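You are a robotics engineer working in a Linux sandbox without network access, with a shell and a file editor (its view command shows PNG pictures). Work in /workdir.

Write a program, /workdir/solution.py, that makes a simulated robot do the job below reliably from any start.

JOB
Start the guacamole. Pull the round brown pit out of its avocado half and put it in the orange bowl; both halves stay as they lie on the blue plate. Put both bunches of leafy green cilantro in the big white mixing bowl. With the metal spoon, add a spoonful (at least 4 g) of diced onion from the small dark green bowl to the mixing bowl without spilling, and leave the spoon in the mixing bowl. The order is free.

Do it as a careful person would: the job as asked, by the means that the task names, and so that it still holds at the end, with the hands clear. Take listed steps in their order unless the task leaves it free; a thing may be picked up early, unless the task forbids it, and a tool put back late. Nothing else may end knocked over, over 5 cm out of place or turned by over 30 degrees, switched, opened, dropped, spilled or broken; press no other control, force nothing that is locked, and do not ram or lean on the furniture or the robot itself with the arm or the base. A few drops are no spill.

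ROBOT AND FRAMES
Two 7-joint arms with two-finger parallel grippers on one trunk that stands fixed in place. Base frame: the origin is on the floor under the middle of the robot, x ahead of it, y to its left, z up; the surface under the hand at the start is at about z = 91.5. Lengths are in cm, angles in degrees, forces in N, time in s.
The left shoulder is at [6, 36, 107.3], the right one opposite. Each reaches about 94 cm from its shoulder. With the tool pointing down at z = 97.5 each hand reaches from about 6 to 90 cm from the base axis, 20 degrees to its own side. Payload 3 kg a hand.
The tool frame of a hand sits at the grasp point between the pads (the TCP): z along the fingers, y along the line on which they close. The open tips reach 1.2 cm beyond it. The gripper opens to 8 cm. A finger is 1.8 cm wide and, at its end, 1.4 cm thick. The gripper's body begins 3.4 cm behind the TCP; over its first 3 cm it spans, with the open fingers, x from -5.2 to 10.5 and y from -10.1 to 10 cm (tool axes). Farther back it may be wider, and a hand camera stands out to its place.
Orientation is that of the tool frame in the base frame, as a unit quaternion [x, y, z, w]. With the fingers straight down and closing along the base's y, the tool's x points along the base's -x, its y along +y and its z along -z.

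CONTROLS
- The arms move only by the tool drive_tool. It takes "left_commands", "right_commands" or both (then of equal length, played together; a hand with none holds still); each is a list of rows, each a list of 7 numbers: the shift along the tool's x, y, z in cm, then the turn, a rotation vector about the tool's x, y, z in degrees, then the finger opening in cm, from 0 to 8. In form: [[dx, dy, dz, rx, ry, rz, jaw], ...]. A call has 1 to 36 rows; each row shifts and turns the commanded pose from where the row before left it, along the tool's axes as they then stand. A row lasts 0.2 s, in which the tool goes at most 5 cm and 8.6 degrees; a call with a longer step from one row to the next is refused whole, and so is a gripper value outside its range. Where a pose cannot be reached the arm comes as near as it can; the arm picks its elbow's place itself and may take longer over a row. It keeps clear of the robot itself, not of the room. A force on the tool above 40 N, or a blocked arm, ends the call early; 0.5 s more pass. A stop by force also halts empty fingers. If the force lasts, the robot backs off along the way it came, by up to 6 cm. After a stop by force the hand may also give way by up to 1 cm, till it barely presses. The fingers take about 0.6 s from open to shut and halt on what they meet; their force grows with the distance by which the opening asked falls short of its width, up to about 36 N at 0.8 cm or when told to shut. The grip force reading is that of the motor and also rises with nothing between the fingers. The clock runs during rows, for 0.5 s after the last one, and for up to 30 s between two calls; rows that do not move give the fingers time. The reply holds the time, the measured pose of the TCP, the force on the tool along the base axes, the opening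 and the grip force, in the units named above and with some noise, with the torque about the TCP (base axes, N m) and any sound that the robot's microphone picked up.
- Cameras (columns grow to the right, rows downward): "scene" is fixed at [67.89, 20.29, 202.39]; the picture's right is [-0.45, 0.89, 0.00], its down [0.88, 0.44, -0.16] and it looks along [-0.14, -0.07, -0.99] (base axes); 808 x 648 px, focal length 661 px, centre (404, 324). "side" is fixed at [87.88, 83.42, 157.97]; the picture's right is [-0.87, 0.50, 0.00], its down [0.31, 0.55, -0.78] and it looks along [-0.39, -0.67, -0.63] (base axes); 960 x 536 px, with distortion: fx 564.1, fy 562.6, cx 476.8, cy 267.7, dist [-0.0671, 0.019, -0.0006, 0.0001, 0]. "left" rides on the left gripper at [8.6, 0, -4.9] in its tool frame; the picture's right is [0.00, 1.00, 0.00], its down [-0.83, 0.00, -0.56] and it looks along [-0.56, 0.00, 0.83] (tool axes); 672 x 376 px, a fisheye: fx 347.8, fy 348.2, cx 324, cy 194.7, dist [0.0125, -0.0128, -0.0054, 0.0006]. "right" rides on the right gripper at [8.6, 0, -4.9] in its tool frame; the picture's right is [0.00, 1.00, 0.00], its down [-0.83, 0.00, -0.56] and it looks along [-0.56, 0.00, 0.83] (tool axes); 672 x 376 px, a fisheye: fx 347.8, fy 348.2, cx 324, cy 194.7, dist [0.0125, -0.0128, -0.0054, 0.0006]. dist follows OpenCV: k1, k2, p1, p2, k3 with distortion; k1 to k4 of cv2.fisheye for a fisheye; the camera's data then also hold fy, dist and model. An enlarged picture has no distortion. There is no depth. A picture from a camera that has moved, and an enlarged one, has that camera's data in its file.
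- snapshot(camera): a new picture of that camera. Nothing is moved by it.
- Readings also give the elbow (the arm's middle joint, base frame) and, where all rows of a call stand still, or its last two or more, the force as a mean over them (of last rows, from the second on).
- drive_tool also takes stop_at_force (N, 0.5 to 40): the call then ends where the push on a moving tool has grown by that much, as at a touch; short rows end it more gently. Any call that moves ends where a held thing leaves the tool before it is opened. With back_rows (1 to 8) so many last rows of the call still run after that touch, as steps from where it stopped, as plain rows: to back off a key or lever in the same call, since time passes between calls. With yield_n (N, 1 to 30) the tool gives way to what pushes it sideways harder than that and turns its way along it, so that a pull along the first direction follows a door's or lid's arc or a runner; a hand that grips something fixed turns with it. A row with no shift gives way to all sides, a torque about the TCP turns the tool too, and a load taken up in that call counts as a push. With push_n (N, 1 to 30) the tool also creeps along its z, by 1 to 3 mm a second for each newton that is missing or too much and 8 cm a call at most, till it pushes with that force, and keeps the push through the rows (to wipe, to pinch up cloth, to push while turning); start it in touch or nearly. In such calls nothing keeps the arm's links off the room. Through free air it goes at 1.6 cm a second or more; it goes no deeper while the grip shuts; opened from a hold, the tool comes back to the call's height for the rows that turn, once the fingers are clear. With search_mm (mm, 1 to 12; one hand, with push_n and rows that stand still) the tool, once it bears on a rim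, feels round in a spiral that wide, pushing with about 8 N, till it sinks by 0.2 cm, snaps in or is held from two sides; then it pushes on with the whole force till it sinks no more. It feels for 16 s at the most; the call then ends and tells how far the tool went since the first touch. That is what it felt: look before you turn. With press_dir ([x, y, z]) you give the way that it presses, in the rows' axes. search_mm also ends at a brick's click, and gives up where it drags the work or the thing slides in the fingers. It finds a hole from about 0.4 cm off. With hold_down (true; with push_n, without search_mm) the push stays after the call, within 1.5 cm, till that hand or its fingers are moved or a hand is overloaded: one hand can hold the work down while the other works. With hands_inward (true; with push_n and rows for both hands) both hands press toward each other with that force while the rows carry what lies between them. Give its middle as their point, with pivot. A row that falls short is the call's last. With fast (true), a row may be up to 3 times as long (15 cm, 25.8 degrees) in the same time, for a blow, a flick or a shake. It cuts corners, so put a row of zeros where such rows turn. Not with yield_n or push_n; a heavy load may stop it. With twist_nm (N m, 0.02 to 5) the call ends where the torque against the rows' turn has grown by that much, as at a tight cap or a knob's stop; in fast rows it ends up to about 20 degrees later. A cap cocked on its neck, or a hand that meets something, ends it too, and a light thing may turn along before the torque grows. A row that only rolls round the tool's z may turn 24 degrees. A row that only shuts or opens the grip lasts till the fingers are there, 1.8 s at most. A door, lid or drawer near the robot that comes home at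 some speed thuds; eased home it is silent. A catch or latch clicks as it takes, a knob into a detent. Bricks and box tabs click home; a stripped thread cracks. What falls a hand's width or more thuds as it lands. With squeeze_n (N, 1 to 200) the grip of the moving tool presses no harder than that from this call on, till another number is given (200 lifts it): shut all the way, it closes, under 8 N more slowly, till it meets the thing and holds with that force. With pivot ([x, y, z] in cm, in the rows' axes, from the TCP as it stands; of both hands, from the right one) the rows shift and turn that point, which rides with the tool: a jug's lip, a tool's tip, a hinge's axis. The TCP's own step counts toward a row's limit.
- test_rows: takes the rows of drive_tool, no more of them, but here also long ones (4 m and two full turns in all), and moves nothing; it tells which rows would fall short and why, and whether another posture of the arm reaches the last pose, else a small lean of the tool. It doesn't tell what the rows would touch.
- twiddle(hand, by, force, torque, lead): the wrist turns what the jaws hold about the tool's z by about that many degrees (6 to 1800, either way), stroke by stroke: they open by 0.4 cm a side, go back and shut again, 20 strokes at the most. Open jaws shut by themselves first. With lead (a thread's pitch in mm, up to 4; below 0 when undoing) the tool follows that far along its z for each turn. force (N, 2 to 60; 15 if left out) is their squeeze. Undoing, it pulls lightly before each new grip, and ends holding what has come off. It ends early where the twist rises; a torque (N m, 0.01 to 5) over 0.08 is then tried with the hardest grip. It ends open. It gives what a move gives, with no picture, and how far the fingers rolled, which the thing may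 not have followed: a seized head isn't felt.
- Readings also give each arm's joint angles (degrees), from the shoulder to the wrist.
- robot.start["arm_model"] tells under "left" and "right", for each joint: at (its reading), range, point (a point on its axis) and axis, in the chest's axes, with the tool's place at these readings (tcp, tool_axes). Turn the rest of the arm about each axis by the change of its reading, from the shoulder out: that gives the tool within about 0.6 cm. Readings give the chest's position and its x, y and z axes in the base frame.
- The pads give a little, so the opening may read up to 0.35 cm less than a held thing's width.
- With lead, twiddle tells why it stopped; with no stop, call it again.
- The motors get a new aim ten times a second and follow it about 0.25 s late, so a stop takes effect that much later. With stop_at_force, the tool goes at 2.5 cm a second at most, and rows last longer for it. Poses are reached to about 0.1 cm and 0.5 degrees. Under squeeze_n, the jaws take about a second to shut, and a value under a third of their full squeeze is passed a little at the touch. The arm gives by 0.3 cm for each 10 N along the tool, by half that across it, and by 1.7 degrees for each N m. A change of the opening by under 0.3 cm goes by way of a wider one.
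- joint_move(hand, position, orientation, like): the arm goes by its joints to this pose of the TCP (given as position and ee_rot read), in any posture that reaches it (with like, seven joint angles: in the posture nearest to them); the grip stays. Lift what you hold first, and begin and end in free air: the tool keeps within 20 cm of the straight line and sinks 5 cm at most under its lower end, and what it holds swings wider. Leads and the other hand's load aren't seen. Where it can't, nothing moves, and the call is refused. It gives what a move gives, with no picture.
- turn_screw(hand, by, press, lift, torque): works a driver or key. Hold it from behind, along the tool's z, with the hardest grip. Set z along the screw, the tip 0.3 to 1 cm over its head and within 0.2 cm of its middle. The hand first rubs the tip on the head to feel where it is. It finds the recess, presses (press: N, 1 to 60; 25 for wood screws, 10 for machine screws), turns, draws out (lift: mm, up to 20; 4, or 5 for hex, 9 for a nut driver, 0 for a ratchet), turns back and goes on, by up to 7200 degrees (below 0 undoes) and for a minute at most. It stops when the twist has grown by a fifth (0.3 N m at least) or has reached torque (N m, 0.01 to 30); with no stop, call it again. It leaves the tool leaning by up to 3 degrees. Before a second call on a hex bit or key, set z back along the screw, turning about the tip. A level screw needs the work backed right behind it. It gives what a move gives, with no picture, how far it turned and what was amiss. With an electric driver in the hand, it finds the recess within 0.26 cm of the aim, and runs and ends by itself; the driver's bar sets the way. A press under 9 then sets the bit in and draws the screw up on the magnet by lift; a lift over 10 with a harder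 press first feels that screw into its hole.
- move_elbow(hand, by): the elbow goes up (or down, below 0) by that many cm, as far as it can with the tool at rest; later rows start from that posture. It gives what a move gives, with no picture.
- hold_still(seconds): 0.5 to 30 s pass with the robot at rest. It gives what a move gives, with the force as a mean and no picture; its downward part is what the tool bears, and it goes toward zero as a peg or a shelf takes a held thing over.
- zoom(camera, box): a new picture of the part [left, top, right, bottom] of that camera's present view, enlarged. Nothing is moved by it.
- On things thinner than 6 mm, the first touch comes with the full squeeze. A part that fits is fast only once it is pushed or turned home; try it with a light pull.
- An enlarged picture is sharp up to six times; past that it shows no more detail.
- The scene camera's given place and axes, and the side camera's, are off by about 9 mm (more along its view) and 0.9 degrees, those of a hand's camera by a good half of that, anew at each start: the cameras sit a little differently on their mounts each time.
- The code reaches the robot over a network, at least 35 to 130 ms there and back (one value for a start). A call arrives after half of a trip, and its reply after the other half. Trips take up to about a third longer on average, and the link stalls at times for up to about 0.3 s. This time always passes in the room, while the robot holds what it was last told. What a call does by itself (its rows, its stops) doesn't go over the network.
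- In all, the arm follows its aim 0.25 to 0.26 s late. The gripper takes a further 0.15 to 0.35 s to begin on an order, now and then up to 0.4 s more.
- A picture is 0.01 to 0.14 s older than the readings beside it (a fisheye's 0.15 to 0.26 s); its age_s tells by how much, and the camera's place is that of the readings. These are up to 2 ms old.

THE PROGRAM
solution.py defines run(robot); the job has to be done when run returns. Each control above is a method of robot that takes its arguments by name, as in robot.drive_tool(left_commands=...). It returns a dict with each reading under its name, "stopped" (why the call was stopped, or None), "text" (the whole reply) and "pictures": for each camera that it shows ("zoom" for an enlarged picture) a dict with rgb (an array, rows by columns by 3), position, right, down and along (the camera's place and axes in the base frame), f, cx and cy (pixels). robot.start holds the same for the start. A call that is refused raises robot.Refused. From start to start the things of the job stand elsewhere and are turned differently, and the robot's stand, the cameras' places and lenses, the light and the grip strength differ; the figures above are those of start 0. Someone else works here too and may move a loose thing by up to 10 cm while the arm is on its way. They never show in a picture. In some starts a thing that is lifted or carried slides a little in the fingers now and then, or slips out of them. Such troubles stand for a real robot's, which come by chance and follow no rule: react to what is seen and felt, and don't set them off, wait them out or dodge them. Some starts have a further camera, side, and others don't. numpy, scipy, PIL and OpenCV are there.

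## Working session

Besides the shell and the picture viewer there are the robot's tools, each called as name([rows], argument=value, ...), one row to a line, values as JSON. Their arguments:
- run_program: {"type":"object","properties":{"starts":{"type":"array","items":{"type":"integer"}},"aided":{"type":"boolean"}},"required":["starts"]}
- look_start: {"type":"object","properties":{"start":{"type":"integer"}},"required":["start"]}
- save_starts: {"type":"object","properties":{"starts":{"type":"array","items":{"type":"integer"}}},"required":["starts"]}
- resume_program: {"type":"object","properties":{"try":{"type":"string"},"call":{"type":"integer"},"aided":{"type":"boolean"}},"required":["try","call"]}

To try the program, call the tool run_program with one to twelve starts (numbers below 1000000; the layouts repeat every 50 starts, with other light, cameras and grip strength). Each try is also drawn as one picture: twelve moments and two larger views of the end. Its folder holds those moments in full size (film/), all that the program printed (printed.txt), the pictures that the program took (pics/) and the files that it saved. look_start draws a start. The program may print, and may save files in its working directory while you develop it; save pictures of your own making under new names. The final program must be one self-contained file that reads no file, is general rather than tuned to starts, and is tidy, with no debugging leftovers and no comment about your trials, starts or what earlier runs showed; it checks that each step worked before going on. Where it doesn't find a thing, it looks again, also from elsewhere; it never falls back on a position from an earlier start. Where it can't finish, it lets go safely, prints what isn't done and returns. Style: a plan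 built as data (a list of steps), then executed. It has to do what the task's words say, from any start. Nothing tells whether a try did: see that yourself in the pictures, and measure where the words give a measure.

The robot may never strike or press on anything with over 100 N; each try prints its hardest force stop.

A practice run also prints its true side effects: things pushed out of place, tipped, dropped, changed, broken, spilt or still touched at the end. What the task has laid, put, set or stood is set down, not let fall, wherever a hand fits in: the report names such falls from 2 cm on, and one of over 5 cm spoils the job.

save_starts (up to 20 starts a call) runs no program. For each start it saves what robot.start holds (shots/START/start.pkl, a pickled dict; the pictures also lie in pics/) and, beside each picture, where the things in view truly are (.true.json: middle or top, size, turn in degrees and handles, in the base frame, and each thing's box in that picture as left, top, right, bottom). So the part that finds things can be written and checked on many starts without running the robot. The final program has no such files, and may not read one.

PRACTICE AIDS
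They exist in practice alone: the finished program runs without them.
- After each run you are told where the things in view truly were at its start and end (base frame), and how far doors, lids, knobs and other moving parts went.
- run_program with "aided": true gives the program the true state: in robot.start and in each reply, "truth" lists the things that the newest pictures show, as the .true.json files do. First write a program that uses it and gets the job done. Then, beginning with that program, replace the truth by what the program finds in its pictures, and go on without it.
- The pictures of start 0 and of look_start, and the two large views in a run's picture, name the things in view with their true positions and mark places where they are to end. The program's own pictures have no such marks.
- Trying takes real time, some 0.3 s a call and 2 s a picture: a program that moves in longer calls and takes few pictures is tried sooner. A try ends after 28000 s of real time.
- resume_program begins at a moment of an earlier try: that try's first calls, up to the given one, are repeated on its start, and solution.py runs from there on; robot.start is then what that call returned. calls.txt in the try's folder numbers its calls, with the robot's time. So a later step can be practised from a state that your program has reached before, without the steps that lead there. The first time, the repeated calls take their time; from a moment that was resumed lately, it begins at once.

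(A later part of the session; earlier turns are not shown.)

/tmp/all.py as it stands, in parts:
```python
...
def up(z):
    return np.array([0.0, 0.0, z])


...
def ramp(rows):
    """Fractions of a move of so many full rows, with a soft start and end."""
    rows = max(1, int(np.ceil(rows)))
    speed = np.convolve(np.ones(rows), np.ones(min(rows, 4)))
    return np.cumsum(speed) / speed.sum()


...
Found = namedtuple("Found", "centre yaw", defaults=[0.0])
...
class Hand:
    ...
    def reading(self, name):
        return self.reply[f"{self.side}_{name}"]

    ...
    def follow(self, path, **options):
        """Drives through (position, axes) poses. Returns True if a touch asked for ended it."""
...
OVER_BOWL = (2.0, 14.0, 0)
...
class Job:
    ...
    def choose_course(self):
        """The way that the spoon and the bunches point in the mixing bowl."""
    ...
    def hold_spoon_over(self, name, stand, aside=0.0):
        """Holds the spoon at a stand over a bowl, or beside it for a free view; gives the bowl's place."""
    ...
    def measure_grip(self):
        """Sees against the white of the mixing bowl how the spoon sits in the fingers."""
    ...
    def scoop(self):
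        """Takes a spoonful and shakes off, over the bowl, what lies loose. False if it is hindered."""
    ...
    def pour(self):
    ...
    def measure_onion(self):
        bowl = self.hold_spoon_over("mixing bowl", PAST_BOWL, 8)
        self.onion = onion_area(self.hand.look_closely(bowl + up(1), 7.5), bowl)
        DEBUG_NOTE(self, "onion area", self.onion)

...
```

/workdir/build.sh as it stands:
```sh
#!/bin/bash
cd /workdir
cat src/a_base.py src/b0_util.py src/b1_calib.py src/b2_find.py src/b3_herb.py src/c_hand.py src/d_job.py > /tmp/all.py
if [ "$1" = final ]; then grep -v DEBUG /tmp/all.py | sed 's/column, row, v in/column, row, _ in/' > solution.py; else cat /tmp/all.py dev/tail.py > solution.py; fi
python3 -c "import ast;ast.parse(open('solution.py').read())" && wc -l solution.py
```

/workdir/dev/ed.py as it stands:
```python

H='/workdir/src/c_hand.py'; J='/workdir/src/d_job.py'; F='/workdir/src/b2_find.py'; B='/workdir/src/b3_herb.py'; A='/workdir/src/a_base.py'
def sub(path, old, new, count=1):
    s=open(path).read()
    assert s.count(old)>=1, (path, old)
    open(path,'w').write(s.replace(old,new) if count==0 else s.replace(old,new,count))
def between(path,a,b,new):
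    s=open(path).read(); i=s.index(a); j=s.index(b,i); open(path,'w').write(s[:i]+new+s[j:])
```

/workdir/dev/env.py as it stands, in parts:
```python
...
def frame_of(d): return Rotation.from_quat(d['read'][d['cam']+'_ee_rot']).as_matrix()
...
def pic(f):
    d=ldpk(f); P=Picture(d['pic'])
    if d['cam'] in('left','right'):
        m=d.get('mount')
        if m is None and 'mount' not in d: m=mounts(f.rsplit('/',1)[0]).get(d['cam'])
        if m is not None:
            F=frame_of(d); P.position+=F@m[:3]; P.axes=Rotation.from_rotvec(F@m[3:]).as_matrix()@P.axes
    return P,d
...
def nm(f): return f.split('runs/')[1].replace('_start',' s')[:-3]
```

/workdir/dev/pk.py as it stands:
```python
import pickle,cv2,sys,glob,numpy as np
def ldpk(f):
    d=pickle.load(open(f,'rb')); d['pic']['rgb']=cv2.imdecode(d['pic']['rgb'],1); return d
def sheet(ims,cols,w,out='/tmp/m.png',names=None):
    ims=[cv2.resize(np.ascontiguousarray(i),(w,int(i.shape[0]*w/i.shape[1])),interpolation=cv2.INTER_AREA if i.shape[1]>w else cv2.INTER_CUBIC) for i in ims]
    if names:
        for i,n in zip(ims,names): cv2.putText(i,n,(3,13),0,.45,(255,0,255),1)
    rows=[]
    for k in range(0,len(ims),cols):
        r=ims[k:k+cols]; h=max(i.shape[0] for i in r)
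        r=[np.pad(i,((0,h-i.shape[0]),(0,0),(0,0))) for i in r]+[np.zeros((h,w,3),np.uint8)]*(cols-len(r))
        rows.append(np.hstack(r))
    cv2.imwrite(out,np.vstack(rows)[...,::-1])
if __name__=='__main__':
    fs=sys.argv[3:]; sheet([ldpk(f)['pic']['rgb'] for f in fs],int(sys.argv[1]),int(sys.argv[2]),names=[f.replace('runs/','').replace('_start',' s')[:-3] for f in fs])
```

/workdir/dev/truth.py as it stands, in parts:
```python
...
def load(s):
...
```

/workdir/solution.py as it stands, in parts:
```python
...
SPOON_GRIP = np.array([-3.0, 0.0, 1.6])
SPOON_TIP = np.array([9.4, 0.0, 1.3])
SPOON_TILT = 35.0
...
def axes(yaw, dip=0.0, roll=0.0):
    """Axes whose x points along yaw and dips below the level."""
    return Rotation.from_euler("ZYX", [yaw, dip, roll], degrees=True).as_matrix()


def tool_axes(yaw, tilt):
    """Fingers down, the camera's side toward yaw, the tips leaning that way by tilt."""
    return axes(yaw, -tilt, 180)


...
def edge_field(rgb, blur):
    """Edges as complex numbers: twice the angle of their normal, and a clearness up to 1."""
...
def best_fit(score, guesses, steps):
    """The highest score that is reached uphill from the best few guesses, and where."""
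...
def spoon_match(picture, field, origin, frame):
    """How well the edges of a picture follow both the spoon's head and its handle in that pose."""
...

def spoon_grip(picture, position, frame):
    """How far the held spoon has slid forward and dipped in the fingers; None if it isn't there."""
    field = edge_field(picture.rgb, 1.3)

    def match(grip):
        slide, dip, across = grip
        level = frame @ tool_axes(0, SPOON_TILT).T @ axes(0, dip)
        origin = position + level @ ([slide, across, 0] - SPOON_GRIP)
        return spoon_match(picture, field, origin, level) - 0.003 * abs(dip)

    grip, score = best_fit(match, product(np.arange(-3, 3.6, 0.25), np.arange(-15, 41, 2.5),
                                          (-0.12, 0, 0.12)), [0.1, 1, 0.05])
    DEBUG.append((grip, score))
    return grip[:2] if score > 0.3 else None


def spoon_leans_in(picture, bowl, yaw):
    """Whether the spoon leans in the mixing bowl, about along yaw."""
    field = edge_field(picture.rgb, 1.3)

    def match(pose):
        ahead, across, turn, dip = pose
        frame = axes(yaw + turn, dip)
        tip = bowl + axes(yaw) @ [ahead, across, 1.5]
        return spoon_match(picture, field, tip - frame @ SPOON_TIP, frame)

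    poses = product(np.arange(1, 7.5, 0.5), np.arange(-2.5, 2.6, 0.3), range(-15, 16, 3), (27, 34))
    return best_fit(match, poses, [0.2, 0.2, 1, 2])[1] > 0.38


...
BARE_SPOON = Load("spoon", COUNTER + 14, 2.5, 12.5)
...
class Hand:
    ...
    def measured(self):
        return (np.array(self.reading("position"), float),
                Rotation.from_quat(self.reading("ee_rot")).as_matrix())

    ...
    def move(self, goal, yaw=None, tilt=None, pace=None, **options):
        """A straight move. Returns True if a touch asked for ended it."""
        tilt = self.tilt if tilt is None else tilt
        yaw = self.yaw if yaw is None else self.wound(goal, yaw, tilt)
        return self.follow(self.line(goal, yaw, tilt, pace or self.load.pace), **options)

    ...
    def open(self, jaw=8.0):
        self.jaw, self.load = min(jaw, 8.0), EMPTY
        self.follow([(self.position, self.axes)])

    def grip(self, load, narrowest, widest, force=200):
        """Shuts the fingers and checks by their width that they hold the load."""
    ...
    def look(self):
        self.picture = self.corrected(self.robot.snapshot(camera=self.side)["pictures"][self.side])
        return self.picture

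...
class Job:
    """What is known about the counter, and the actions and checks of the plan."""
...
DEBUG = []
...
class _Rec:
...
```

View /tmp/m.png

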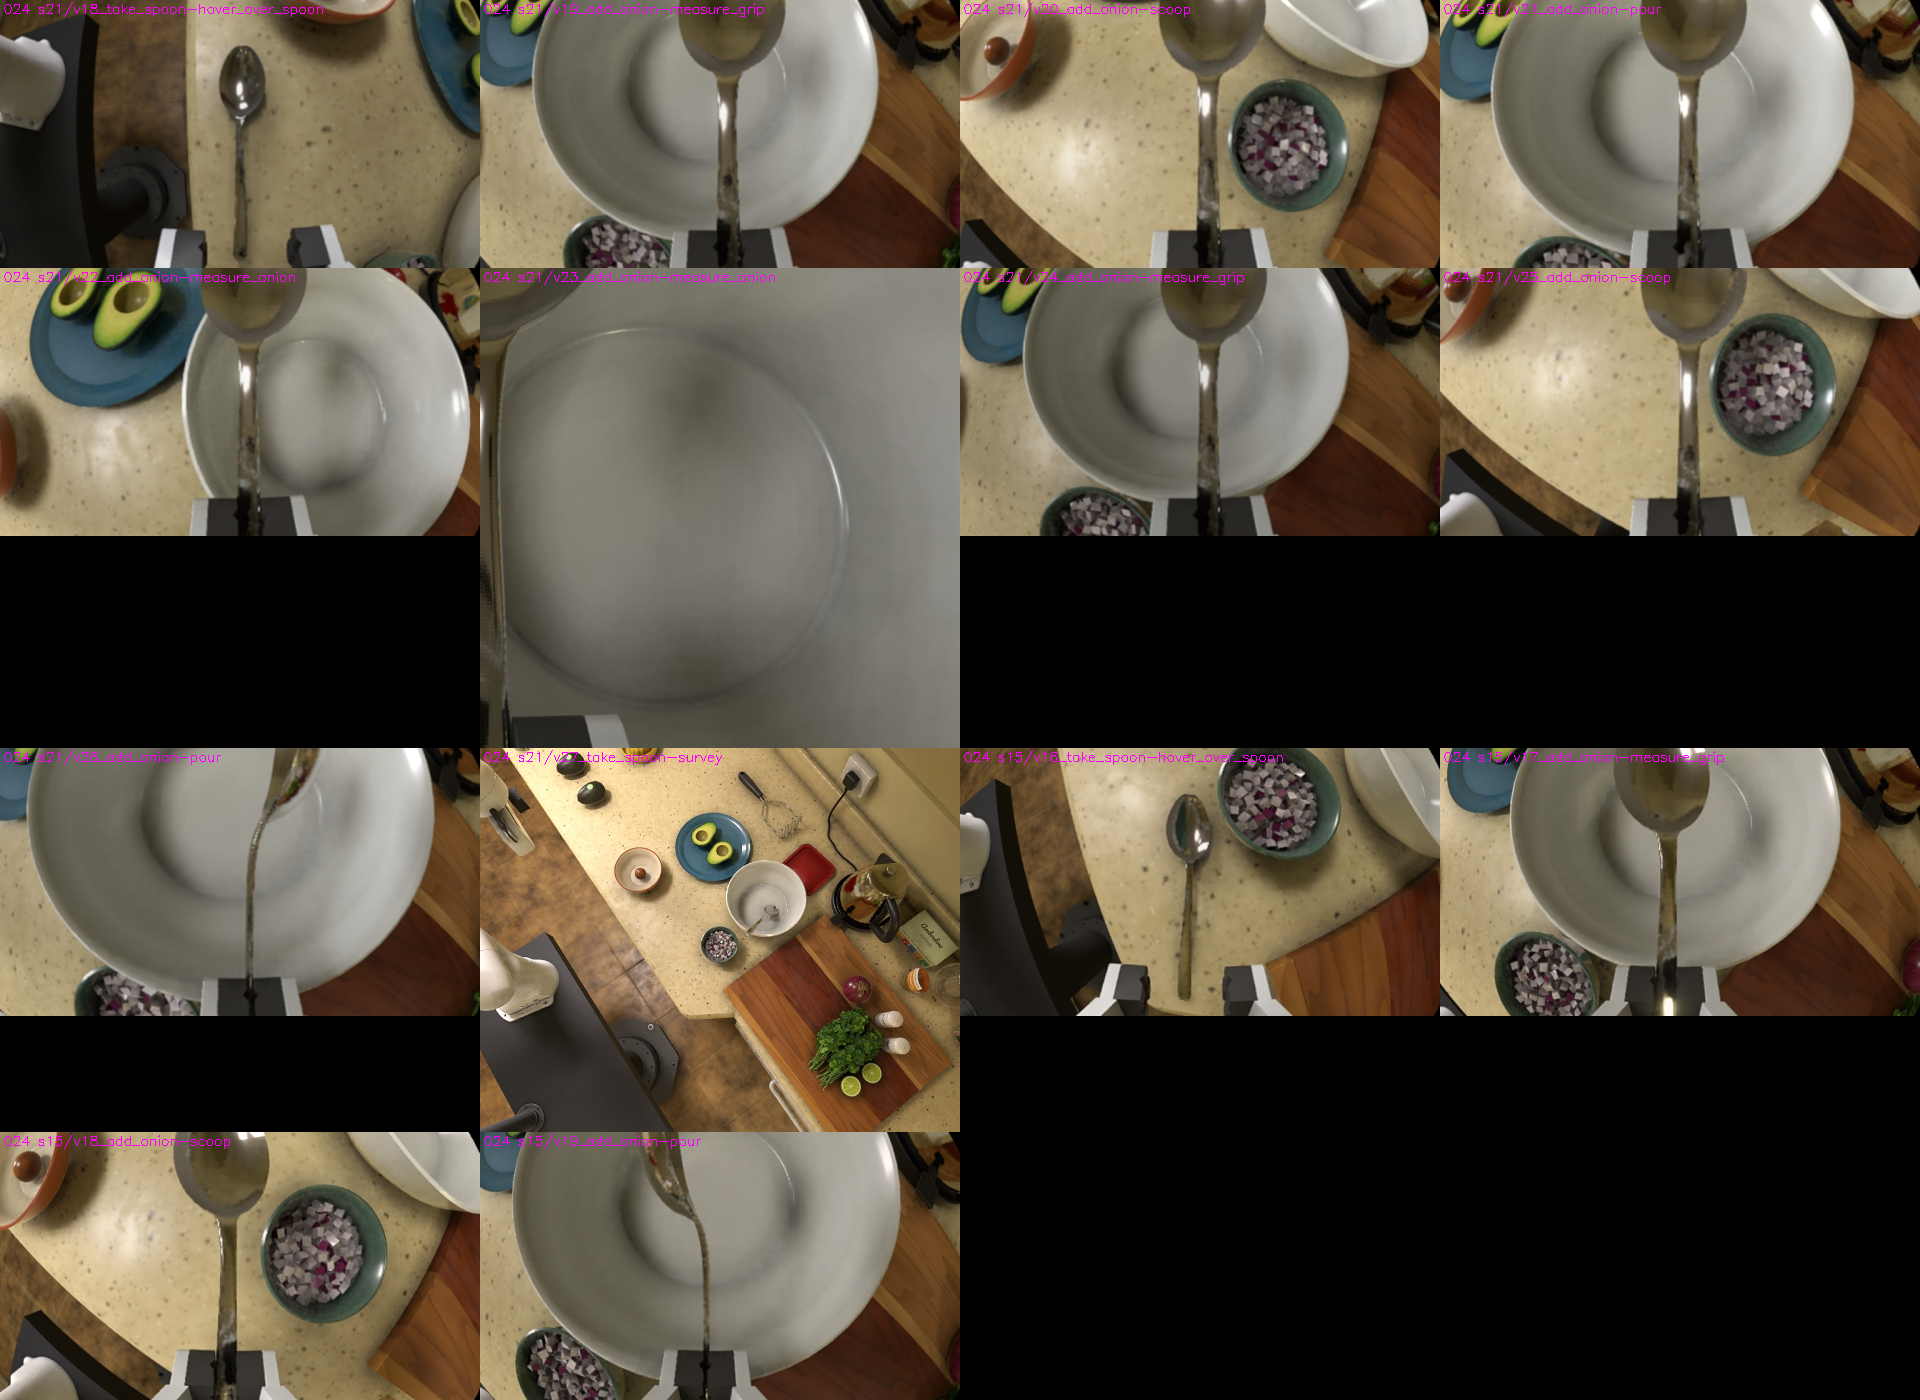

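```bash
cd /workdir && python3 - <<'E'
exec(open('dev/ed.py').read())
between(F,'def spoon_grip(','def spoon_leans_in','''Seat = namedtuple("Seat", "slide sag across roll", defaults=[0.0] * 4)


def spoon_seat(picture, position, frame, play=0.12):
    """How the spoon sits between the fingers, up to play cm off their middle; None if it isn't there."""
    field = edge_field(picture.rgb, 1.3)

    def match(seat):
        slide, sag, across, roll = seat
        level = frame @ tool_axes(0, SPOON_TILT).T @ axes(0, sag)
        rolled = level @ axes(0, -HANDLE_SLOPE, roll) @ axes(0, HANDLE_SLOPE)
        handle = position + level @ ([slide, across, 0] - HANDLE_SEAT)
        origin = handle - rolled @ (SPOON_GRIP - HANDLE_SEAT)
        return spoon_match(picture, field, origin, rolled) - 0.002 * abs(sag) - 0.001 * abs(roll)

    seats = product(np.arange(-2.5, 3.1, 0.3), np.arange(-15, 31, 3),
                    np.arange(-play, play + 0.01, 0.12), (-12, 0, 12))
    seat, score = best_fit(match, seats, [0.1, 1, 0.05, 4])
    DEBUG.append((seat, score))
    return Seat(*seat) if score > 0.35 else None


''')
sub(A,'SPOON_TIP =','HANDLE_SEAT = np.array([0.0, 0.0, 0.65])\nHANDLE_SLOPE = 9.0\nSPOON_TIP =')
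E
cat > dev/exp.sh <<'E'
#!/bin/bash
# dev/exp.sh RUN EXPFILE : solution.py = program + experiment, with the mounts of that run
cd /workdir; ./build.sh >/dev/null
python3 - "$1" >> solution.py <<'P'
import sys,glob,pickle
M={}
for f in sorted(glob.glob(f'/workdir/runs/{sys.argv[1]}/v*.pk')):
    d=pickle.load(open(f,'rb'))
    if d['mount'] is not None and d['cam'] in('left','right'): M[d['cam']]=[float(v) for v in d['mount']]
print('MOUNTS =',M)
print('''
def resumed(robot):
    robot = _Rec(robot); robot.start = dict(robot.start)
    robot.start.setdefault("arm_model", {s: {"point": [[6, 36 * k, 0]]} for s, k in (("left", 1), ("right", -1))})
    robot.start.setdefault("chest position", [0, 0, 107.3])
    job = Job(robot)
    for h in job.hands:
        if h.side in MOUNTS: h.mount = np.array(MOUNTS[h.side])
        h.jaw = min(8.0, h.width)
    return job
''')
P
cat "$2" >> solution.py
E
chmod +x dev/exp.sh
cat > /tmp/e1.py <<'E'
def run(robot):
    job = resumed(robot); h = job.hands[0]; h.jaw = 3.0
    def see(tag, play=0.6):
        s = spoon_seat(h.look(), *h.measured(), play); print(tag, round(h.reply['time_s'],1), h.width, DEBUG[-1]); return s
    for k in range(4): s = see('open')
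    h.grip(BARE_SPOON, 0.1, 1.4); see('shut', 0.12); h.open(3.0)
    for k in range(3): s = see('reopen')
    h.grip(BARE_SPOON, 0.1, 1.4); see('shut', 0.12); h.open(3.0)
    s = see('reopen')
    h.move(h.position + h.axes[:,1]*0.6); s = see('moved 0.6')
    h.grip(BARE_SPOON, 0.1, 1.4); see('shut', 0.12); h.open(3.0)
    s = see('reopen')
    h.move(h.position - h.axes[:,1]*0.6); s = see('moved -0.6')
    h.grip(BARE_SPOON, 0.1, 1.4, force=4); see('shut slow', 0.12); h.grip(BARE_SPOON, 0.1, 1.4); see('shut', 0.12); h.open(3.0)
    s = see('reopen')
E
dev/exp.sh 024_start14 /tmp/e1.py; sed -n 66,70p runs/024_start14/calls.txt | cut -c1-150
```

```text
66 131.9 s drive_tool
67 132.9 s drive_tool
68 136.2 s drive_tool
69 137.4 s drive_tool
70 138.2 s drive_tool
```

resume_program(try="runs/024_start14", call=68)

```text
start 14: the program ran to its end; ended at 184 s after 32 calls; force stops 0; side effects: none; picture: runs/025_start14/film.png
truly, at the start (base frame, cm): avocado pit middle [72.0, 35.2, 95.3], turned 180.0 degrees; serving bowl middle [46.1, 42.1, 94.3], turned 134.0 degrees; cilantro bunch middle [64.8, -26.5, 96.7], turned 180.0 degrees; mixing bowl middle [72.0, 14.5, 96.3], turned 180.0 degrees; cilantro bunch middle [64.1, -32.1, 97.3], turned 180.0 degrees; spoon middle [44.0, 18.0, 92.4], turned -90.0 degrees; onion prep bowl middle [54.5, 12.0, 94.0], turned 180.0 degrees; unpitted avocado flesh middle [70.8, 35.0, 93.6], turned -172.0 degrees; avocado skin middle [70.8, 35.0, 93.5], turned -172.0 degrees; pitted avocado flesh middle [70.9, 43.0, 93.6], turned 12.0 degrees; avocado skin middle [70.9, 43.0, 93.5], turned 12.0 degrees; blue plate middle [71.0, 39.0, 92.5], turned 180.0 degrees; cutting board middle [67.3, -24.0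, 92.5], turned -179.0 degrees; red onion middle [77.5, -19.7, 96.8], turned -160.0 degrees
truly, at the end (base frame, cm): avocado pit middle [46.2, 42.0, 94.1], turned 180.0 degrees; serving bowl middle [46.1, 42.1, 94.3], turned 134.0 degrees; cilantro bunch middle [64.8, -26.5, 96.7], turned 180.0 degrees; mixing bowl middle [72.0, 14.5, 96.3], turned 180.0 degrees; cilantro bunch middle [64.1, -32.1, 97.3], turned 180.0 degrees; spoon middle [39.4, 20.2, 92.4], turned -95.0 degrees; onion prep bowl middle [54.5, 12.0, 94.0], turned 180.0 degrees; cutlery drawer middle [56.7, 36.5, 75.2], slid to 0.0 (shut 0.0, open 36.0); unpitted avocado flesh middle [70.7, 35.0, 93.6], turned -172.0 degrees; avocado skin middle [70.7, 35.0, 93.5], turned -172.0 degrees; blue plate middle [71.0, 39.0, 92.5], turned 180.0 degrees; avocado skin middle [70.9, 43.0, 93.5], turned 12.0 degrees; pitted avocado flesh middle [70.9, 43.0, 93.6], turned 12.0 degrees; lime half middle [60.4, -37.8, 94.8], turned -140.0 degrees; dishwasher start button middle [46.2, -19.0, 82.5], slid to -0.0 (shut 0.0, open 0.2)
truly, parts that move: kettle switch turns from 0 (shut) to 14 (open) degrees: 0 at the start, 0 to 0 on the way, 0 at the end; dishwasher start button slides from 0 (shut) to 2 (open) mm: -0 at the start, -0 to -0 on the way, -0 at the end; cutlery drawer slides from 0 (shut) to 360 (open) mm: 0 at the start, 0 to 0 on the way, 0 at the end
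open 135.4 3.0 (array([-0.04, -1.28, -0.32, 10.38]), np.float64(0.4816035321846728))
open 135.4 3.0 (array([-0.05, -1.34, -0.32, 10.36]), np.float64(0.4742531639970304))
open 135.4 3.0 (array([-0.06, -0.95, -0.31, 10.27]), np.float64(0.4727831038816543))
open 135.4 3.0 (array([-0.08, -0.99, -0.32, 10.58]), np.float64(0.4747915180753551))
shut 147.4 0.86 (array([-0.09, -1.58, -0.12, 14.32]), np.float64(0.5844206201491795))
reopen 149.5 3.06 (array([-0.39, -5.24,  0.6 , -3.88]), np.float64(0.47501660103400084))
reopen 149.5 3.06 (array([-0.4 , -5.31,  0.59, -3.72]), np.float64(0.4754447631038183))
reopen 149.5 3.06 (array([-0.4 , -5.42,  0.6 , -4.2 ]), np.float64(0.469312504089702))
shut 158.5 0.88 (array([-0.15, -9.26, -0.05, -1.13]), np.float64(0.5560053415592824))
reopen 160.6 3.05 (array([-0.09, -2.6 ,  0.11,  5.08]), np.float64(0.6276304562071131))
moved 0.6 163.7 3.05 (array([-0.12, -6.27,  0.7 ,  7.72]), np.float64(0.502631879262986))
shut 168.1 0.82 (array([-0.07, -2.75, -0.  , 15.38]), np.float64(0.6113907421144574))
reopen 170.4 3.06 (array([-0.07, -2.21, -0.12, 16.81]), np.float64(0.6467977869933007))
moved -0.6 173.5 3.06 (array([-0.21, -9.72, -0.66,  2.56]), np.float64(0.5863780015410811))
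shut slow 179.2 0.91 (array([ 0.08, -0.82, -0.11, 10.53]), np.float64(0.5794821134647709))
shut 181.4 0.82 (array([ 0.02, -1.13, -0.13, 11.13]), np.float64(0.5372100383164641))
reopen 183.4 3.01 (array([ 0.1 , -0.78, -0.12, 11.36]), np.float64(0.5899031306508756))
```

```bash
cd /workdir && cat > /tmp/e1.py <<'E'
def run(robot):
    job = resumed(robot); h = job.hands[0]; h.jaw = 3.0
    def see(tag, play=0.12):
        s = spoon_seat(h.look(), *h.measured(), play); print(tag, round(h.reply['time_s'],1), h.width, DEBUG[-1], h.reading('force')); return s
    pos, yaw = h.position.copy(), h.yaw
    def reseat(roll):
        rolled = axes(yaw, 2, -roll)
        h.follow([(pos + up(0.3), tool_axes(yaw, SPOON_TILT))] + [(pos - HANDLE_SEAT + axes(yaw, 2*f, -roll*f) @ HANDLE_SEAT + up(0.35), axes(yaw, 2*f, -roll*f) @ tool_axes(0, SPOON_TILT)) for f in ramp(4)])
        print('   force', h.reading('force'))
        h.open(2.0)
        h.move(pos, yaw, SPOON_TILT)
    for k in range(3):
        h.grip(BARE_SPOON, 0.1, 1.4); s = see('shut')
        reseat(s.roll)
    h.grip(BARE_SPOON, 0.1, 1.4); s = see('shut')
    print('spoil'); reseat(14)
    for k in range(2):
        h.grip(BARE_SPOON, 0.1, 1.4); s = see('shut')
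        reseat(s.roll)
    h.grip(BARE_SPOON, 0.1, 1.4); s = see('shut')
E
dev/exp.sh 024_start14 /tmp/e1.py
```

```text
(no output)
```

resume_program(try="runs/024_start14", call=68)

```text
start 14: the program crashed; ended at 145 s after 9 calls; force stops 0; side effects: spoon is still touched; picture: runs/026_start14/film.png
truly, at the start (base frame, cm): avocado pit middle [72.0, 35.2, 95.3], turned 180.0 degrees; serving bowl middle [46.1, 42.1, 94.3], turned 134.0 degrees; cilantro bunch middle [64.8, -26.5, 96.7], turned 180.0 degrees; mixing bowl middle [72.0, 14.5, 96.3], turned 180.0 degrees; cilantro bunch middle [64.1, -32.1, 97.3], turned 180.0 degrees; spoon middle [44.0, 18.0, 92.4], turned -90.0 degrees; onion prep bowl middle [54.5, 12.0, 94.0], turned 180.0 degrees; unpitted avocado flesh middle [70.8, 35.0, 93.6], turned -172.0 degrees; avocado skin middle [70.8, 35.0, 93.5], turned -172.0 degrees; pitted avocado flesh middle [70.9, 43.0, 93.6], turned 12.0 degrees; avocado skin middle [70.9, 43.0, 93.5], turned 12.0 degrees; blue plate middle [71.0, 39.0, 92.5], turned 180.0 degrees; cutting board middle [67.3, -24.0, 92.5], turned -179.0 degrees; red onion middle [77.5, -19.7, 96.8], turned -160.0 degrees
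truly, at the end (base frame, cm): avocado pit middle [46.2, 42.0, 94.1], turned 180.0 degrees; serving bowl middle [46.1, 42.1, 94.3], turned 134.0 degrees; cilantro bunch middle [64.8, -26.5, 96.7], turned 180.0 degrees; mixing bowl middle [72.0, 14.5, 96.3], turned 180.0 degrees; cilantro bunch middle [64.1, -32.1, 97.3], turned 180.0 degrees; spoon middle [39.7, 20.2, 92.9], turned -87.0 degrees; onion prep bowl middle [54.5, 12.0, 94.0], turned 180.0 degrees; cutlery drawer middle [56.7, 36.5, 75.2], slid to 0.0 (shut 0.0, open 36.0); unpitted avocado flesh middle [70.7, 35.0, 93.6], turned -172.0 degrees; avocado skin middle [70.7, 35.0, 93.5], turned -172.0 degrees; blue plate middle [71.0, 39.0, 92.5], turned 180.0 degrees; avocado skin middle [70.9, 43.0, 93.5], turned 12.0 degrees; pitted avocado flesh middle [70.9, 43.0, 93.6], turned 12.0 degrees; lime half middle [60.4, -37.8, 94.8], turned -140.0 degrees; dishwasher start button middle [46.2, -19.0, 82.5], slid to -0.0 (shut 0.0, open 0.2)
truly, parts that move: cutlery drawer slides from 0 (shut) to 360 (open) mm: 0 at the start, 0 to 0 on the way, 0 at the end; dishwasher start button slides from 0 (shut) to 2 (open) mm: -0 at the start, -0 to -0 on the way, -0 at the end
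shut 137.3 0.81 (array([-0.07, -1.84, -0.09, 14.69]), np.float64(0.5662086012273921)) [-0.8, -0.2, 0.6]
   force [-0.1, 1.4, 4.0]
shut 144.5 0.2 (array([ 0.23, -0.06,  0.11,  3.16]), np.float64(0.2884320013468747)) [-0.2, -0.3, 0.6]
Traceback (most recent call last):
  File "solution.py", line 1315, in run
    reseat(s.roll)
           ^^^^^^
AttributeError: 'NoneType' object has no attribute 'roll'
```

```bash
cd /workdir && cat > /tmp/e1.py <<'E'
def run(robot):
    job = resumed(robot); h = job.hands[0]; h.jaw = 3.0
    def see(tag, play=0.12):
        s = spoon_seat(h.look(), *h.measured(), play); print(tag, round(h.reply['time_s'],1), h.width, DEBUG[-1], h.reading('force')); return s
    pos, yaw = h.position.copy(), h.yaw
    def reseat(roll):
        h.follow([(pos + up(0.3), tool_axes(yaw, SPOON_TILT))] + [(pos - HANDLE_SEAT + axes(yaw, 2*f, -roll*f) @ HANDLE_SEAT + up(0.35), axes(yaw, 2*f, -roll*f) @ tool_axes(0, SPOON_TILT)) for f in ramp(4)])
        see('  rolled')
        h.open(2.0)
        see('  opened', 0.5)
        h.move(pos, yaw, SPOON_TILT)
        see('  back', 0.5)
    see('first', 0.5)
    for k in range(1):
        h.grip(BARE_SPOON, 0.1, 1.4); s = see('shut')
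        reseat(s.roll)
    h.grip(BARE_SPOON, 0.1, 1.4); s = see('shut')
E
dev/exp.sh 024_start14 /tmp/e1.py
```

```text
(no output)
```

resume_program(try="runs/024_start14", call=68)

```text
start 14: the program ran to its end; ended at 151 s after 13 calls; force stops 0; side effects: spoon is still touched; picture: runs/027_start14/film.png
truly, at the start (base frame, cm): avocado pit middle [72.0, 35.2, 95.3], turned 180.0 degrees; serving bowl middle [46.1, 42.1, 94.3], turned 134.0 degrees; cilantro bunch middle [64.8, -26.5, 96.7], turned 180.0 degrees; mixing bowl middle [72.0, 14.5, 96.3], turned 180.0 degrees; cilantro bunch middle [64.1, -32.1, 97.3], turned 180.0 degrees; spoon middle [44.0, 18.0, 92.4], turned -90.0 degrees; onion prep bowl middle [54.5, 12.0, 94.0], turned 180.0 degrees; unpitted avocado flesh middle [70.8, 35.0, 93.6], turned -172.0 degrees; avocado skin middle [70.8, 35.0, 93.5], turned -172.0 degrees; pitted avocado flesh middle [70.9, 43.0, 93.6], turned 12.0 degrees; avocado skin middle [70.9, 43.0, 93.5], turned 12.0 degrees; blue plate middle [71.0, 39.0, 92.5], turned 180.0 degrees; cutting board middle [67.3, -24.0, 92.5], turned -179.0 degrees; red onion middle [77.5, -19.7, 96.8], turned -160.0 degrees
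truly, at the end (base frame, cm): avocado pit middle [46.2, 42.0, 94.1], turned 180.0 degrees; serving bowl middle [46.1, 42.1, 94.3], turned 134.0 degrees; cilantro bunch middle [64.8, -26.5, 96.7], turned 180.0 degrees; mixing bowl middle [72.0, 14.5, 96.3], turned 180.0 degrees; cilantro bunch middle [64.1, -32.1, 97.3], turned 180.0 degrees; spoon middle [39.3, 20.3, 92.4], turned -95.0 degrees; onion prep bowl middle [54.5, 12.0, 94.0], turned 180.0 degrees; cutlery drawer middle [56.7, 36.5, 75.2], slid to 0.0 (shut 0.0, open 36.0); unpitted avocado flesh middle [70.7, 35.0, 93.6], turned -172.0 degrees; avocado skin middle [70.7, 35.0, 93.5], turned -172.0 degrees; blue plate middle [71.0, 39.0, 92.5], turned 180.0 degrees; avocado skin middle [70.9, 43.0, 93.5], turned 12.0 degrees; pitted avocado flesh middle [70.9, 43.0, 93.6], turned 12.0 degrees; lime half middle [60.4, -37.8, 94.8], turned -140.0 degrees; dishwasher start button middle [46.2, -19.0, 82.5], slid to -0.0 (shut 0.0, open 0.2)
truly, parts that move: cutlery drawer slides from 0 (shut) to 360 (open) mm: 0 at the start, 0 to 0 on the way, 0 at the end; dishwasher start button slides from 0 (shut) to 2 (open) mm: -0 at the start, -0 to -0 on the way, -0 at the end
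first 135.4 3.0 (array([-0.08, -1.54, -0.29,  9.29]), np.float64(0.48063687210641043)) [-0.1, -0.7, -0.5]
shut 139.2 0.86 (array([-0.09, -1.53, -0.11, 14.87]), np.float64(0.5551627178287168)) [-1.1, 0.2, 0.7]
  rolled 142.3 0.86 (array([ 0.17, -0.51, -0.07, 14.37]), np.float64(0.5063746985818004)) [-0.6, 0.5, 1.7]
  opened 144.4 2.01 (array([-0.08, -4.02, -0.49, 12.16]), np.float64(0.4761106551015162)) [-2.1, 1.3, 5.7]
  back 147.2 2.05 (array([ -0.39, -13.68,  -0.38,   0.  ]), np.float64(0.5675588811742579)) [0.2, -0.2, -0.2]
shut 150.9 0.85 (array([-0.09, -0.74, -0.12, 11.05]), np.float64(0.521765417448619)) [-0.6, 0.0, 0.3]
```

```bash
cd /workdir && python3 dev/pk.py 3 640 runs/027_start14/v*.pk
```

```text
(no output)
```

View /tmp/m.png

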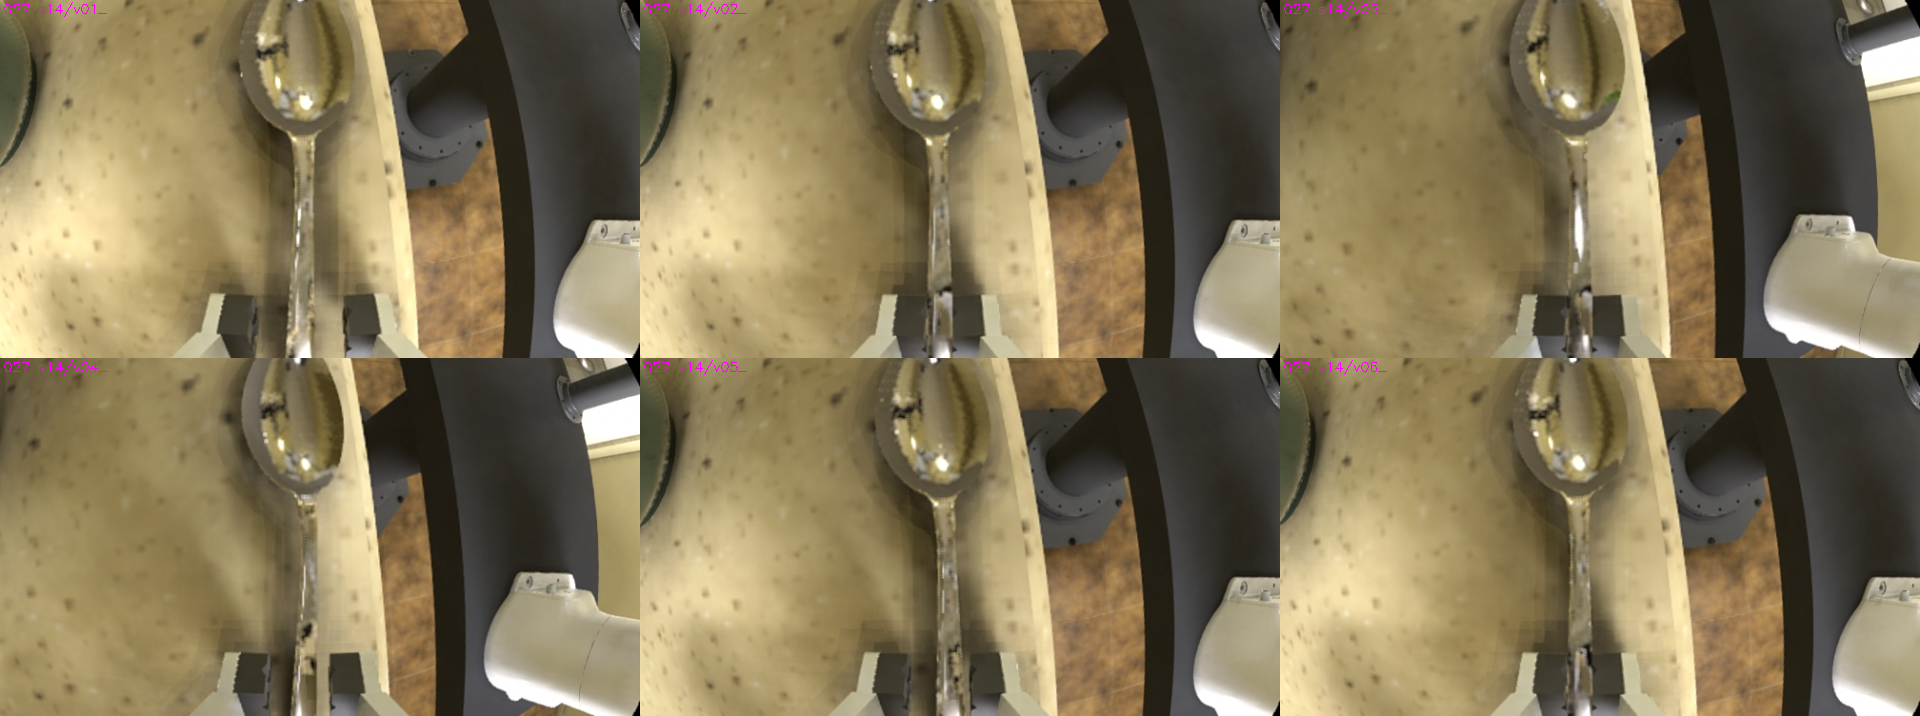

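```bash
cd /workdir && cat > /tmp/e1.py <<'E'
def run(robot):
    job = resumed(robot); h = job.hands[0]; h.jaw = 3.0
    def series(tag):
        ps=[]
        for k in range(6):
            job.robot.hold_still(seconds=0.5+0.07*k); ps.append(h.look())
        for p in ps:
            spoon_seat(p, *h.measured(), 0.4); print(tag, DEBUG[-1])
    series('first')
    h.grip(BARE_SPOON, 0.1, 1.4); h.open(3.0)
    series('reopened')
E
dev/exp.sh 024_start14 /tmp/e1.py
```

```text
(no output)
```

resume_program(try="runs/024_start14", call=68)

```text
start 14: the program ran to its end; ended at 164 s after 27 calls; force stops 0; side effects: none; picture: runs/028_start14/film.png
truly, at the start (base frame, cm): avocado pit middle [72.0, 35.2, 95.3], turned 180.0 degrees; serving bowl middle [46.1, 42.1, 94.3], turned 134.0 degrees; cilantro bunch middle [64.8, -26.5, 96.7], turned 180.0 degrees; mixing bowl middle [72.0, 14.5, 96.3], turned 180.0 degrees; cilantro bunch middle [64.1, -32.1, 97.3], turned 180.0 degrees; spoon middle [44.0, 18.0, 92.4], turned -90.0 degrees; onion prep bowl middle [54.5, 12.0, 94.0], turned 180.0 degrees; unpitted avocado flesh middle [70.8, 35.0, 93.6], turned -172.0 degrees; avocado skin middle [70.8, 35.0, 93.5], turned -172.0 degrees; pitted avocado flesh middle [70.9, 43.0, 93.6], turned 12.0 degrees; avocado skin middle [70.9, 43.0, 93.5], turned 12.0 degrees; blue plate middle [71.0, 39.0, 92.5], turned 180.0 degrees; cutting board middle [67.3, -24.0, 92.5], turned -179.0 degrees; red onion middle [77.5, -19.7, 96.8], turned -160.0 degrees
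truly, at the end (base frame, cm): avocado pit middle [46.2, 42.0, 94.1], turned 180.0 degrees; serving bowl middle [46.1, 42.1, 94.3], turned 134.0 degrees; cilantro bunch middle [64.8, -26.5, 96.7], turned 180.0 degrees; mixing bowl middle [72.0, 14.5, 96.3], turned 180.0 degrees; cilantro bunch middle [64.1, -32.1, 97.3], turned 180.0 degrees; spoon middle [39.4, 20.2, 92.4], turned -95.0 degrees; onion prep bowl middle [54.5, 12.0, 94.0], turned 180.0 degrees; cutlery drawer middle [56.7, 36.5, 75.2], slid to 0.0 (shut 0.0, open 36.0); unpitted avocado flesh middle [70.7, 35.0, 93.6], turned -172.0 degrees; avocado skin middle [70.7, 35.0, 93.5], turned -172.0 degrees; blue plate middle [71.0, 39.0, 92.5], turned 180.0 degrees; avocado skin middle [70.9, 43.0, 93.5], turned 12.0 degrees; pitted avocado flesh middle [70.9, 43.0, 93.6], turned 12.0 degrees; lime half middle [60.4, -37.8, 94.8], turned -140.0 degrees; dishwasher start button middle [46.2, -19.0, 82.5], slid to -0.0 (shut 0.0, open 0.2)
truly, parts that move: cutlery drawer slides from 0 (shut) to 360 (open) mm: 0 at the start, 0 to 0 on the way, 0 at the end; dishwasher start button slides from 0 (shut) to 2 (open) mm: -0 at the start, -0 to -0 on the way, -0 at the end
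first (array([-0.07, -5.33, -0.24, -0.2 ]), np.float64(0.47829171430961437))
first (array([ -0.09,  -0.  ,  -0.19, -10.53]), np.float64(0.477896590739531))
first (array([-0.07, -1.69, -0.34, 10.33]), np.float64(0.4757798502242385))
first (array([-0.05, -5.16, -0.24, -0.06]), np.float64(0.48390747195400785))
first (array([-0.07, -1.75, -0.34, 10.32]), np.float64(0.4763067080004764))
first (array([-0.05, -5.2 , -0.24, -0.11]), np.float64(0.4727171182695706))
reopened (array([ 0.53, -1.21, -0.07, -8.57]), np.float64(0.5347718226172872))
reopened (array([-0.11, -2.18, -0.11, 13.44]), np.float64(0.5573266788363849))
reopened (array([-0.01, -1.5 , -0.09, 13.79]), np.float64(0.556286157142049))
reopened (array([-0.01, -1.49, -0.08, 13.6 ]), np.float64(0.5528347571654575))
reopened (array([-0.12, -5.19, -0.08,  6.17]), np.float64(0.5764748962870752))
reopened (array([-0.15, -9.98, -0.09,  1.51]), np.float64(0.5326674394312535))
```

```bash
cd /workdir && python3 - <<'E'
exec(open('/workdir/dev/env.py').read())
fs=sorted(glob.glob('runs/028_start14/v*.pk'))
sheet([ldpk(f)['pic']['rgb'][0:376,220:420] for f in fs],12,160)
E
```

```text
(no output)
```

View /tmp/m.png

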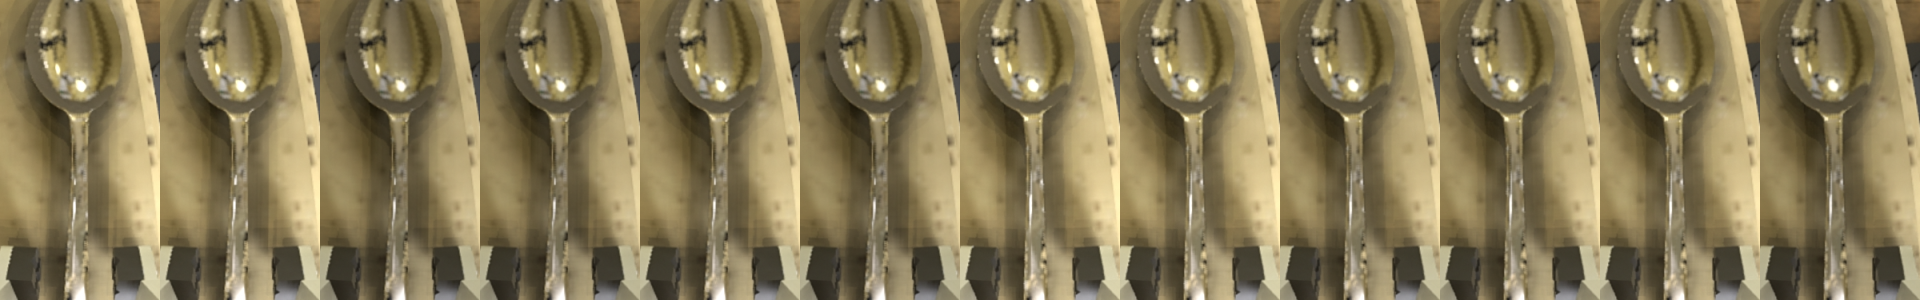

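```bash
cd /workdir && python3 - <<'E'
exec(open('dev/ed.py').read())
between(F,'def spoon_seat(','def spoon_leans_in','''def spoon_seat(picture, position, frame, lying=False):
    """How the spoon sits in the shut fingers; None if it isn't there. A lying one can't sag."""
    field = edge_field(picture.rgb, 1.3)

    def match(seat):
        slide, sag, across, roll = seat
        level = frame @ tool_axes(0, SPOON_TILT).T @ axes(0, sag)
        rolled = level @ axes(0, -HANDLE_SLOPE, roll) @ axes(0, HANDLE_SLOPE)
        handle = position + level @ ([slide, across, 0] - HANDLE_SEAT)
        origin = handle - rolled @ (SPOON_GRIP - HANDLE_SEAT)
        doubt = (0.03 if lying else 0.002) * abs(sag) + 0.001 * abs(roll) + max(abs(across) - 0.15, 0)
        return spoon_match(picture, field, origin, rolled) - doubt

    seats = product(np.arange(-2.5, 3.1, 0.25), [0] if lying else np.arange(-15, 31, 3),
                    (-0.1, 0, 0.1), np.arange(-15, 16, 5))
    seat, score = best_fit(match, seats, [0.1, 1, 0.05, 3])
    DEBUG.append((seat, score))
    return Seat(*seat) if score > 0.35 else None


''')
E
cat > /tmp/roll.py <<'E'
exec(open('/workdir/dev/env.py').read())
for f in sorted(glob.glob('/workdir/runs/02[567]_start*/v*.pk'))+sorted(glob.glob('/workdir/runs/02[34]_start*/v*measure_grip.pk'))[::3]:
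    P,d=pic(f); c=d['cam']; w=d['read'][c+'_gripper_width']
    if w>1.5: continue
    t=time.time(); spoon_seat(P,np.array(d['read'][c+'_position']),frame_of(d),'measure' not in f); print(nm(f)[:14],DEBUG[-1][0],round(DEBUG[-1][1],2),w,round(time.time()-t,1))
E
python3 /tmp/roll.py
cat > /tmp/e1.py <<'E'
def run(robot):
    job = resumed(robot); h = job.hands[0]; h.jaw = 3.0
    def see(tag, lying=True):
        s = spoon_seat(h.look(), *h.measured(), lying); print(tag, round(h.reply['time_s'],1), h.width, DEBUG[-1], h.reading('force')); return s
    pos, yaw = h.position.copy(), h.yaw
    h.grip(BARE_SPOON, 0.1, 1.4); s = see('shut')
    roll = np.clip(s.roll, -10, 10)
    h.open(1.8)
    h.follow([(pos - HANDLE_SEAT + axes(yaw, 0, roll*f) @ HANDLE_SEAT + up(0.3*min(1,2*f)), axes(yaw, 0, roll*f) @ tool_axes(0, SPOON_TILT)) for f in ramp(3)])
    print(h.reading('force'))
    h.grip(BARE_SPOON, 0.1, 1.4); s = see('reshut')
    h.follow([(h.position + up(3*f), h.axes) for f in ramp(3)])
    job.places['mixing bowl'] = Found(np.array([72, 14.5, 91.5])); job.places['onion bowl'] = Found(np.array([54.5, 12, 91.5])); job.known = set(job.places)
    job.places['cilantro'] = Found(np.array([65, -26, 91.5])); job.choose_course()
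    for k in range(3):
        job.hold_spoon_over("mixing bowl", OVER_BOWL); see('air', False)
        if k < 2 and job.scoop(): job.pour(); job.measure_onion(); print(job.onion)
E
dev/exp.sh 024_start14 /tmp/e1.py
```

```text
025 s14/v05_ [ 0.07 -0.5  -0.08 13.31] 0.53 0.86 0.3
025 s14/v09_ [-0.05  0.29 -0.07 13.42] 0.46 0.88 0.3
025 s14/v12_ [0.59 0.42 0.02 2.62] 0.49 0.82 0.4
025 s14/v15_ [ 0.11 -0.6  -0.11 10.88] 0.56 0.91 0.3
025 s14/v16_ [ 0.21  0.   -0.12 11.83] 0.52 0.82 0.3
026 s14/v01_ [ 0.   -0.86 -0.08 14.81] 0.51 0.81 0.3
026 s14/v02_ [ 0.23 -0.    0.11  3.25] 0.29 0.2 0.3
027 s14/v02_ [-0.08 -0.79 -0.09 14.2 ] 0.51 0.86 0.3
027 s14/v03_ [ 0.01  0.   -0.06 15.51] 0.52 0.86 0.3
027 s14/v06_ [ 0.02 -0.11 -0.11 11.7 ] 0.5 0.85 0.3
023 s1/v16_add [ 0.08 -0.06  0.01 -0.61] 0.76 0.9 1.6
023 s13/v21_ad [-0.27 -1.52 -0.1  -2.27] 0.61 0.87 1.7
023 s4/v21_lea [-0.88  9.49 -0.08  1.85] 0.69 0.78 1.7
024 s11/v16_ad [-0.04 -2.09 -0.04  1.59] 0.67 0.89 1.7
024 s12/v19_ad [-0.09 -0.79 -0.06 -1.23] 0.74 0.87 1.7
024 s15/v17_ad [-0.19  0.31 -0.06 11.13] 0.65 0.81 1.7
024 s16/v26_le [-0.5  -1.62  0.04  0.38] 0.73 0.83 1.7
024 s18/v16_ad [-0.25 -1.46 -0.1  -5.84] 0.65 0.84 1.7
024 s19/v16_ad [ 0.02  1.31 -0.01  2.67] 0.75 0.85 1.7
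024 s21/v24_ad [  0.02   1.24   0.04 -12.67] 0.7 0.89 1.8
024 s8/v16_add [-0.14 -0.54 -0.05 -6.27] 0.7 0.87 1.7
024 s9/v21_lea [-0.12 -1.55 -0.02 -3.12] 0.72 0.87 1.7
```

resume_program(try="runs/024_start14", call=68)

```text
start 14: the program ran to its end; ended at 242 s after 48 calls; force stops 0; side effects: spoon is still touched; picture: runs/029_start14/film.png
truly, at the start (base frame, cm): avocado pit middle [72.0, 35.2, 95.3], turned 180.0 degrees; serving bowl middle [46.1, 42.1, 94.3], turned 134.0 degrees; cilantro bunch middle [64.8, -26.5, 96.7], turned 180.0 degrees; mixing bowl middle [72.0, 14.5, 96.3], turned 180.0 degrees; cilantro bunch middle [64.1, -32.1, 97.3], turned 180.0 degrees; spoon middle [44.0, 18.0, 92.4], turned -90.0 degrees; onion prep bowl middle [54.5, 12.0, 94.0], turned 180.0 degrees; unpitted avocado flesh middle [70.8, 35.0, 93.6], turned -172.0 degrees; avocado skin middle [70.8, 35.0, 93.5], turned -172.0 degrees; pitted avocado flesh middle [70.9, 43.0, 93.6], turned 12.0 degrees; avocado skin middle [70.9, 43.0, 93.5], turned 12.0 degrees; blue plate middle [71.0, 39.0, 92.5], turned 180.0 degrees; cutting board middle [67.3, -24.0, 92.5], turned -179.0 degrees; red onion middle [77.5, -19.7, 96.8], turned -160.0 degrees
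truly, at the end (base frame, cm): avocado pit middle [46.2, 42.0, 94.1], turned 180.0 degrees; serving bowl middle [46.1, 42.1, 94.3], turned 134.0 degrees; cilantro bunch middle [64.8, -26.5, 96.7], turned 180.0 degrees; mixing bowl middle [72.0, 14.5, 96.3], turned 180.0 degrees; cilantro bunch middle [64.1, -32.1, 97.3], turned 180.0 degrees; spoon middle [66.6, 9.3, 104.8], turned 39.0 degrees; onion prep bowl middle [54.5, 12.0, 94.0], turned 180.0 degrees; kettle switch middle [85.7, -1.2, 95.3], turned to 0.0 degrees (shut 0.0, open 14.0); red tub lid middle [90.0, 16.5, 92.0], turned -172.0 degrees; unpitted avocado flesh middle [70.7, 35.0, 93.6], turned -172.0 degrees; avocado skin middle [70.7, 35.0, 93.5], turned -172.0 degrees; red onion middle [77.5, -19.7, 96.8], turned -160.0 degrees; electric kettle middle [94.9, -4.6, 102.5], turned -120.0 degrees; kettle lid middle [96.7, -1.5, 111.0], turned to -0.0 degrees (shut 0.0, open 82.0); cutting board middle [67.3, -24.0, 92.5], turned -179.0 degrees; blue plate middle [71.0, 39.0, 92.5], turned 180.0 degrees
truly, parts that move: cutlery drawer slides from 0 (shut) to 360 (open) mm: 0 at the start, 0 to 0 on the way, 0 at the end; dishwasher start button slides from 0 (shut) to 2 (open) mm: -0 at the start, -0 to -0 on the way, -0 at the end; kettle switch turns from 0 (shut) to 14 (open) degrees: 0 at the start, 0 to 0 on the way, 0 at the end; kettle lid turns from 0 (shut) to 82 (open) degrees: -0 at the start, -0 to -0 on the way, -0 at the end
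shut 137.3 0.81 (array([-0.  , -0.97, -0.09, 15.13]), np.float64(0.5125405714741234)) [-0.8, -0.2, 0.6]
[0.7, -2.0, 0.6]
reshut 142.5 0.83 (array([ 0.02,  0.34, -0.01,  8.52]), np.float64(0.60627170978311)) [-0.2, -0.1, 0.2]
air 154.5 0.83 (array([-0.01,  0.67,  0.03,  7.8 ]), np.float64(0.740442872316002)) [-0.2, 1.4, -1.3]
12.4
air 197.6 0.83 (array([-0.03, -0.98, -0.01,  6.53]), np.float64(0.7224103022986008)) [-0.5, 0.5, 0.4]
13.6016
air 241.3 0.83 (array([-0.04, -3.03,  0.03,  4.56]), np.float64(0.7049810711618242)) [0.3, -0.7, -0.8]
```

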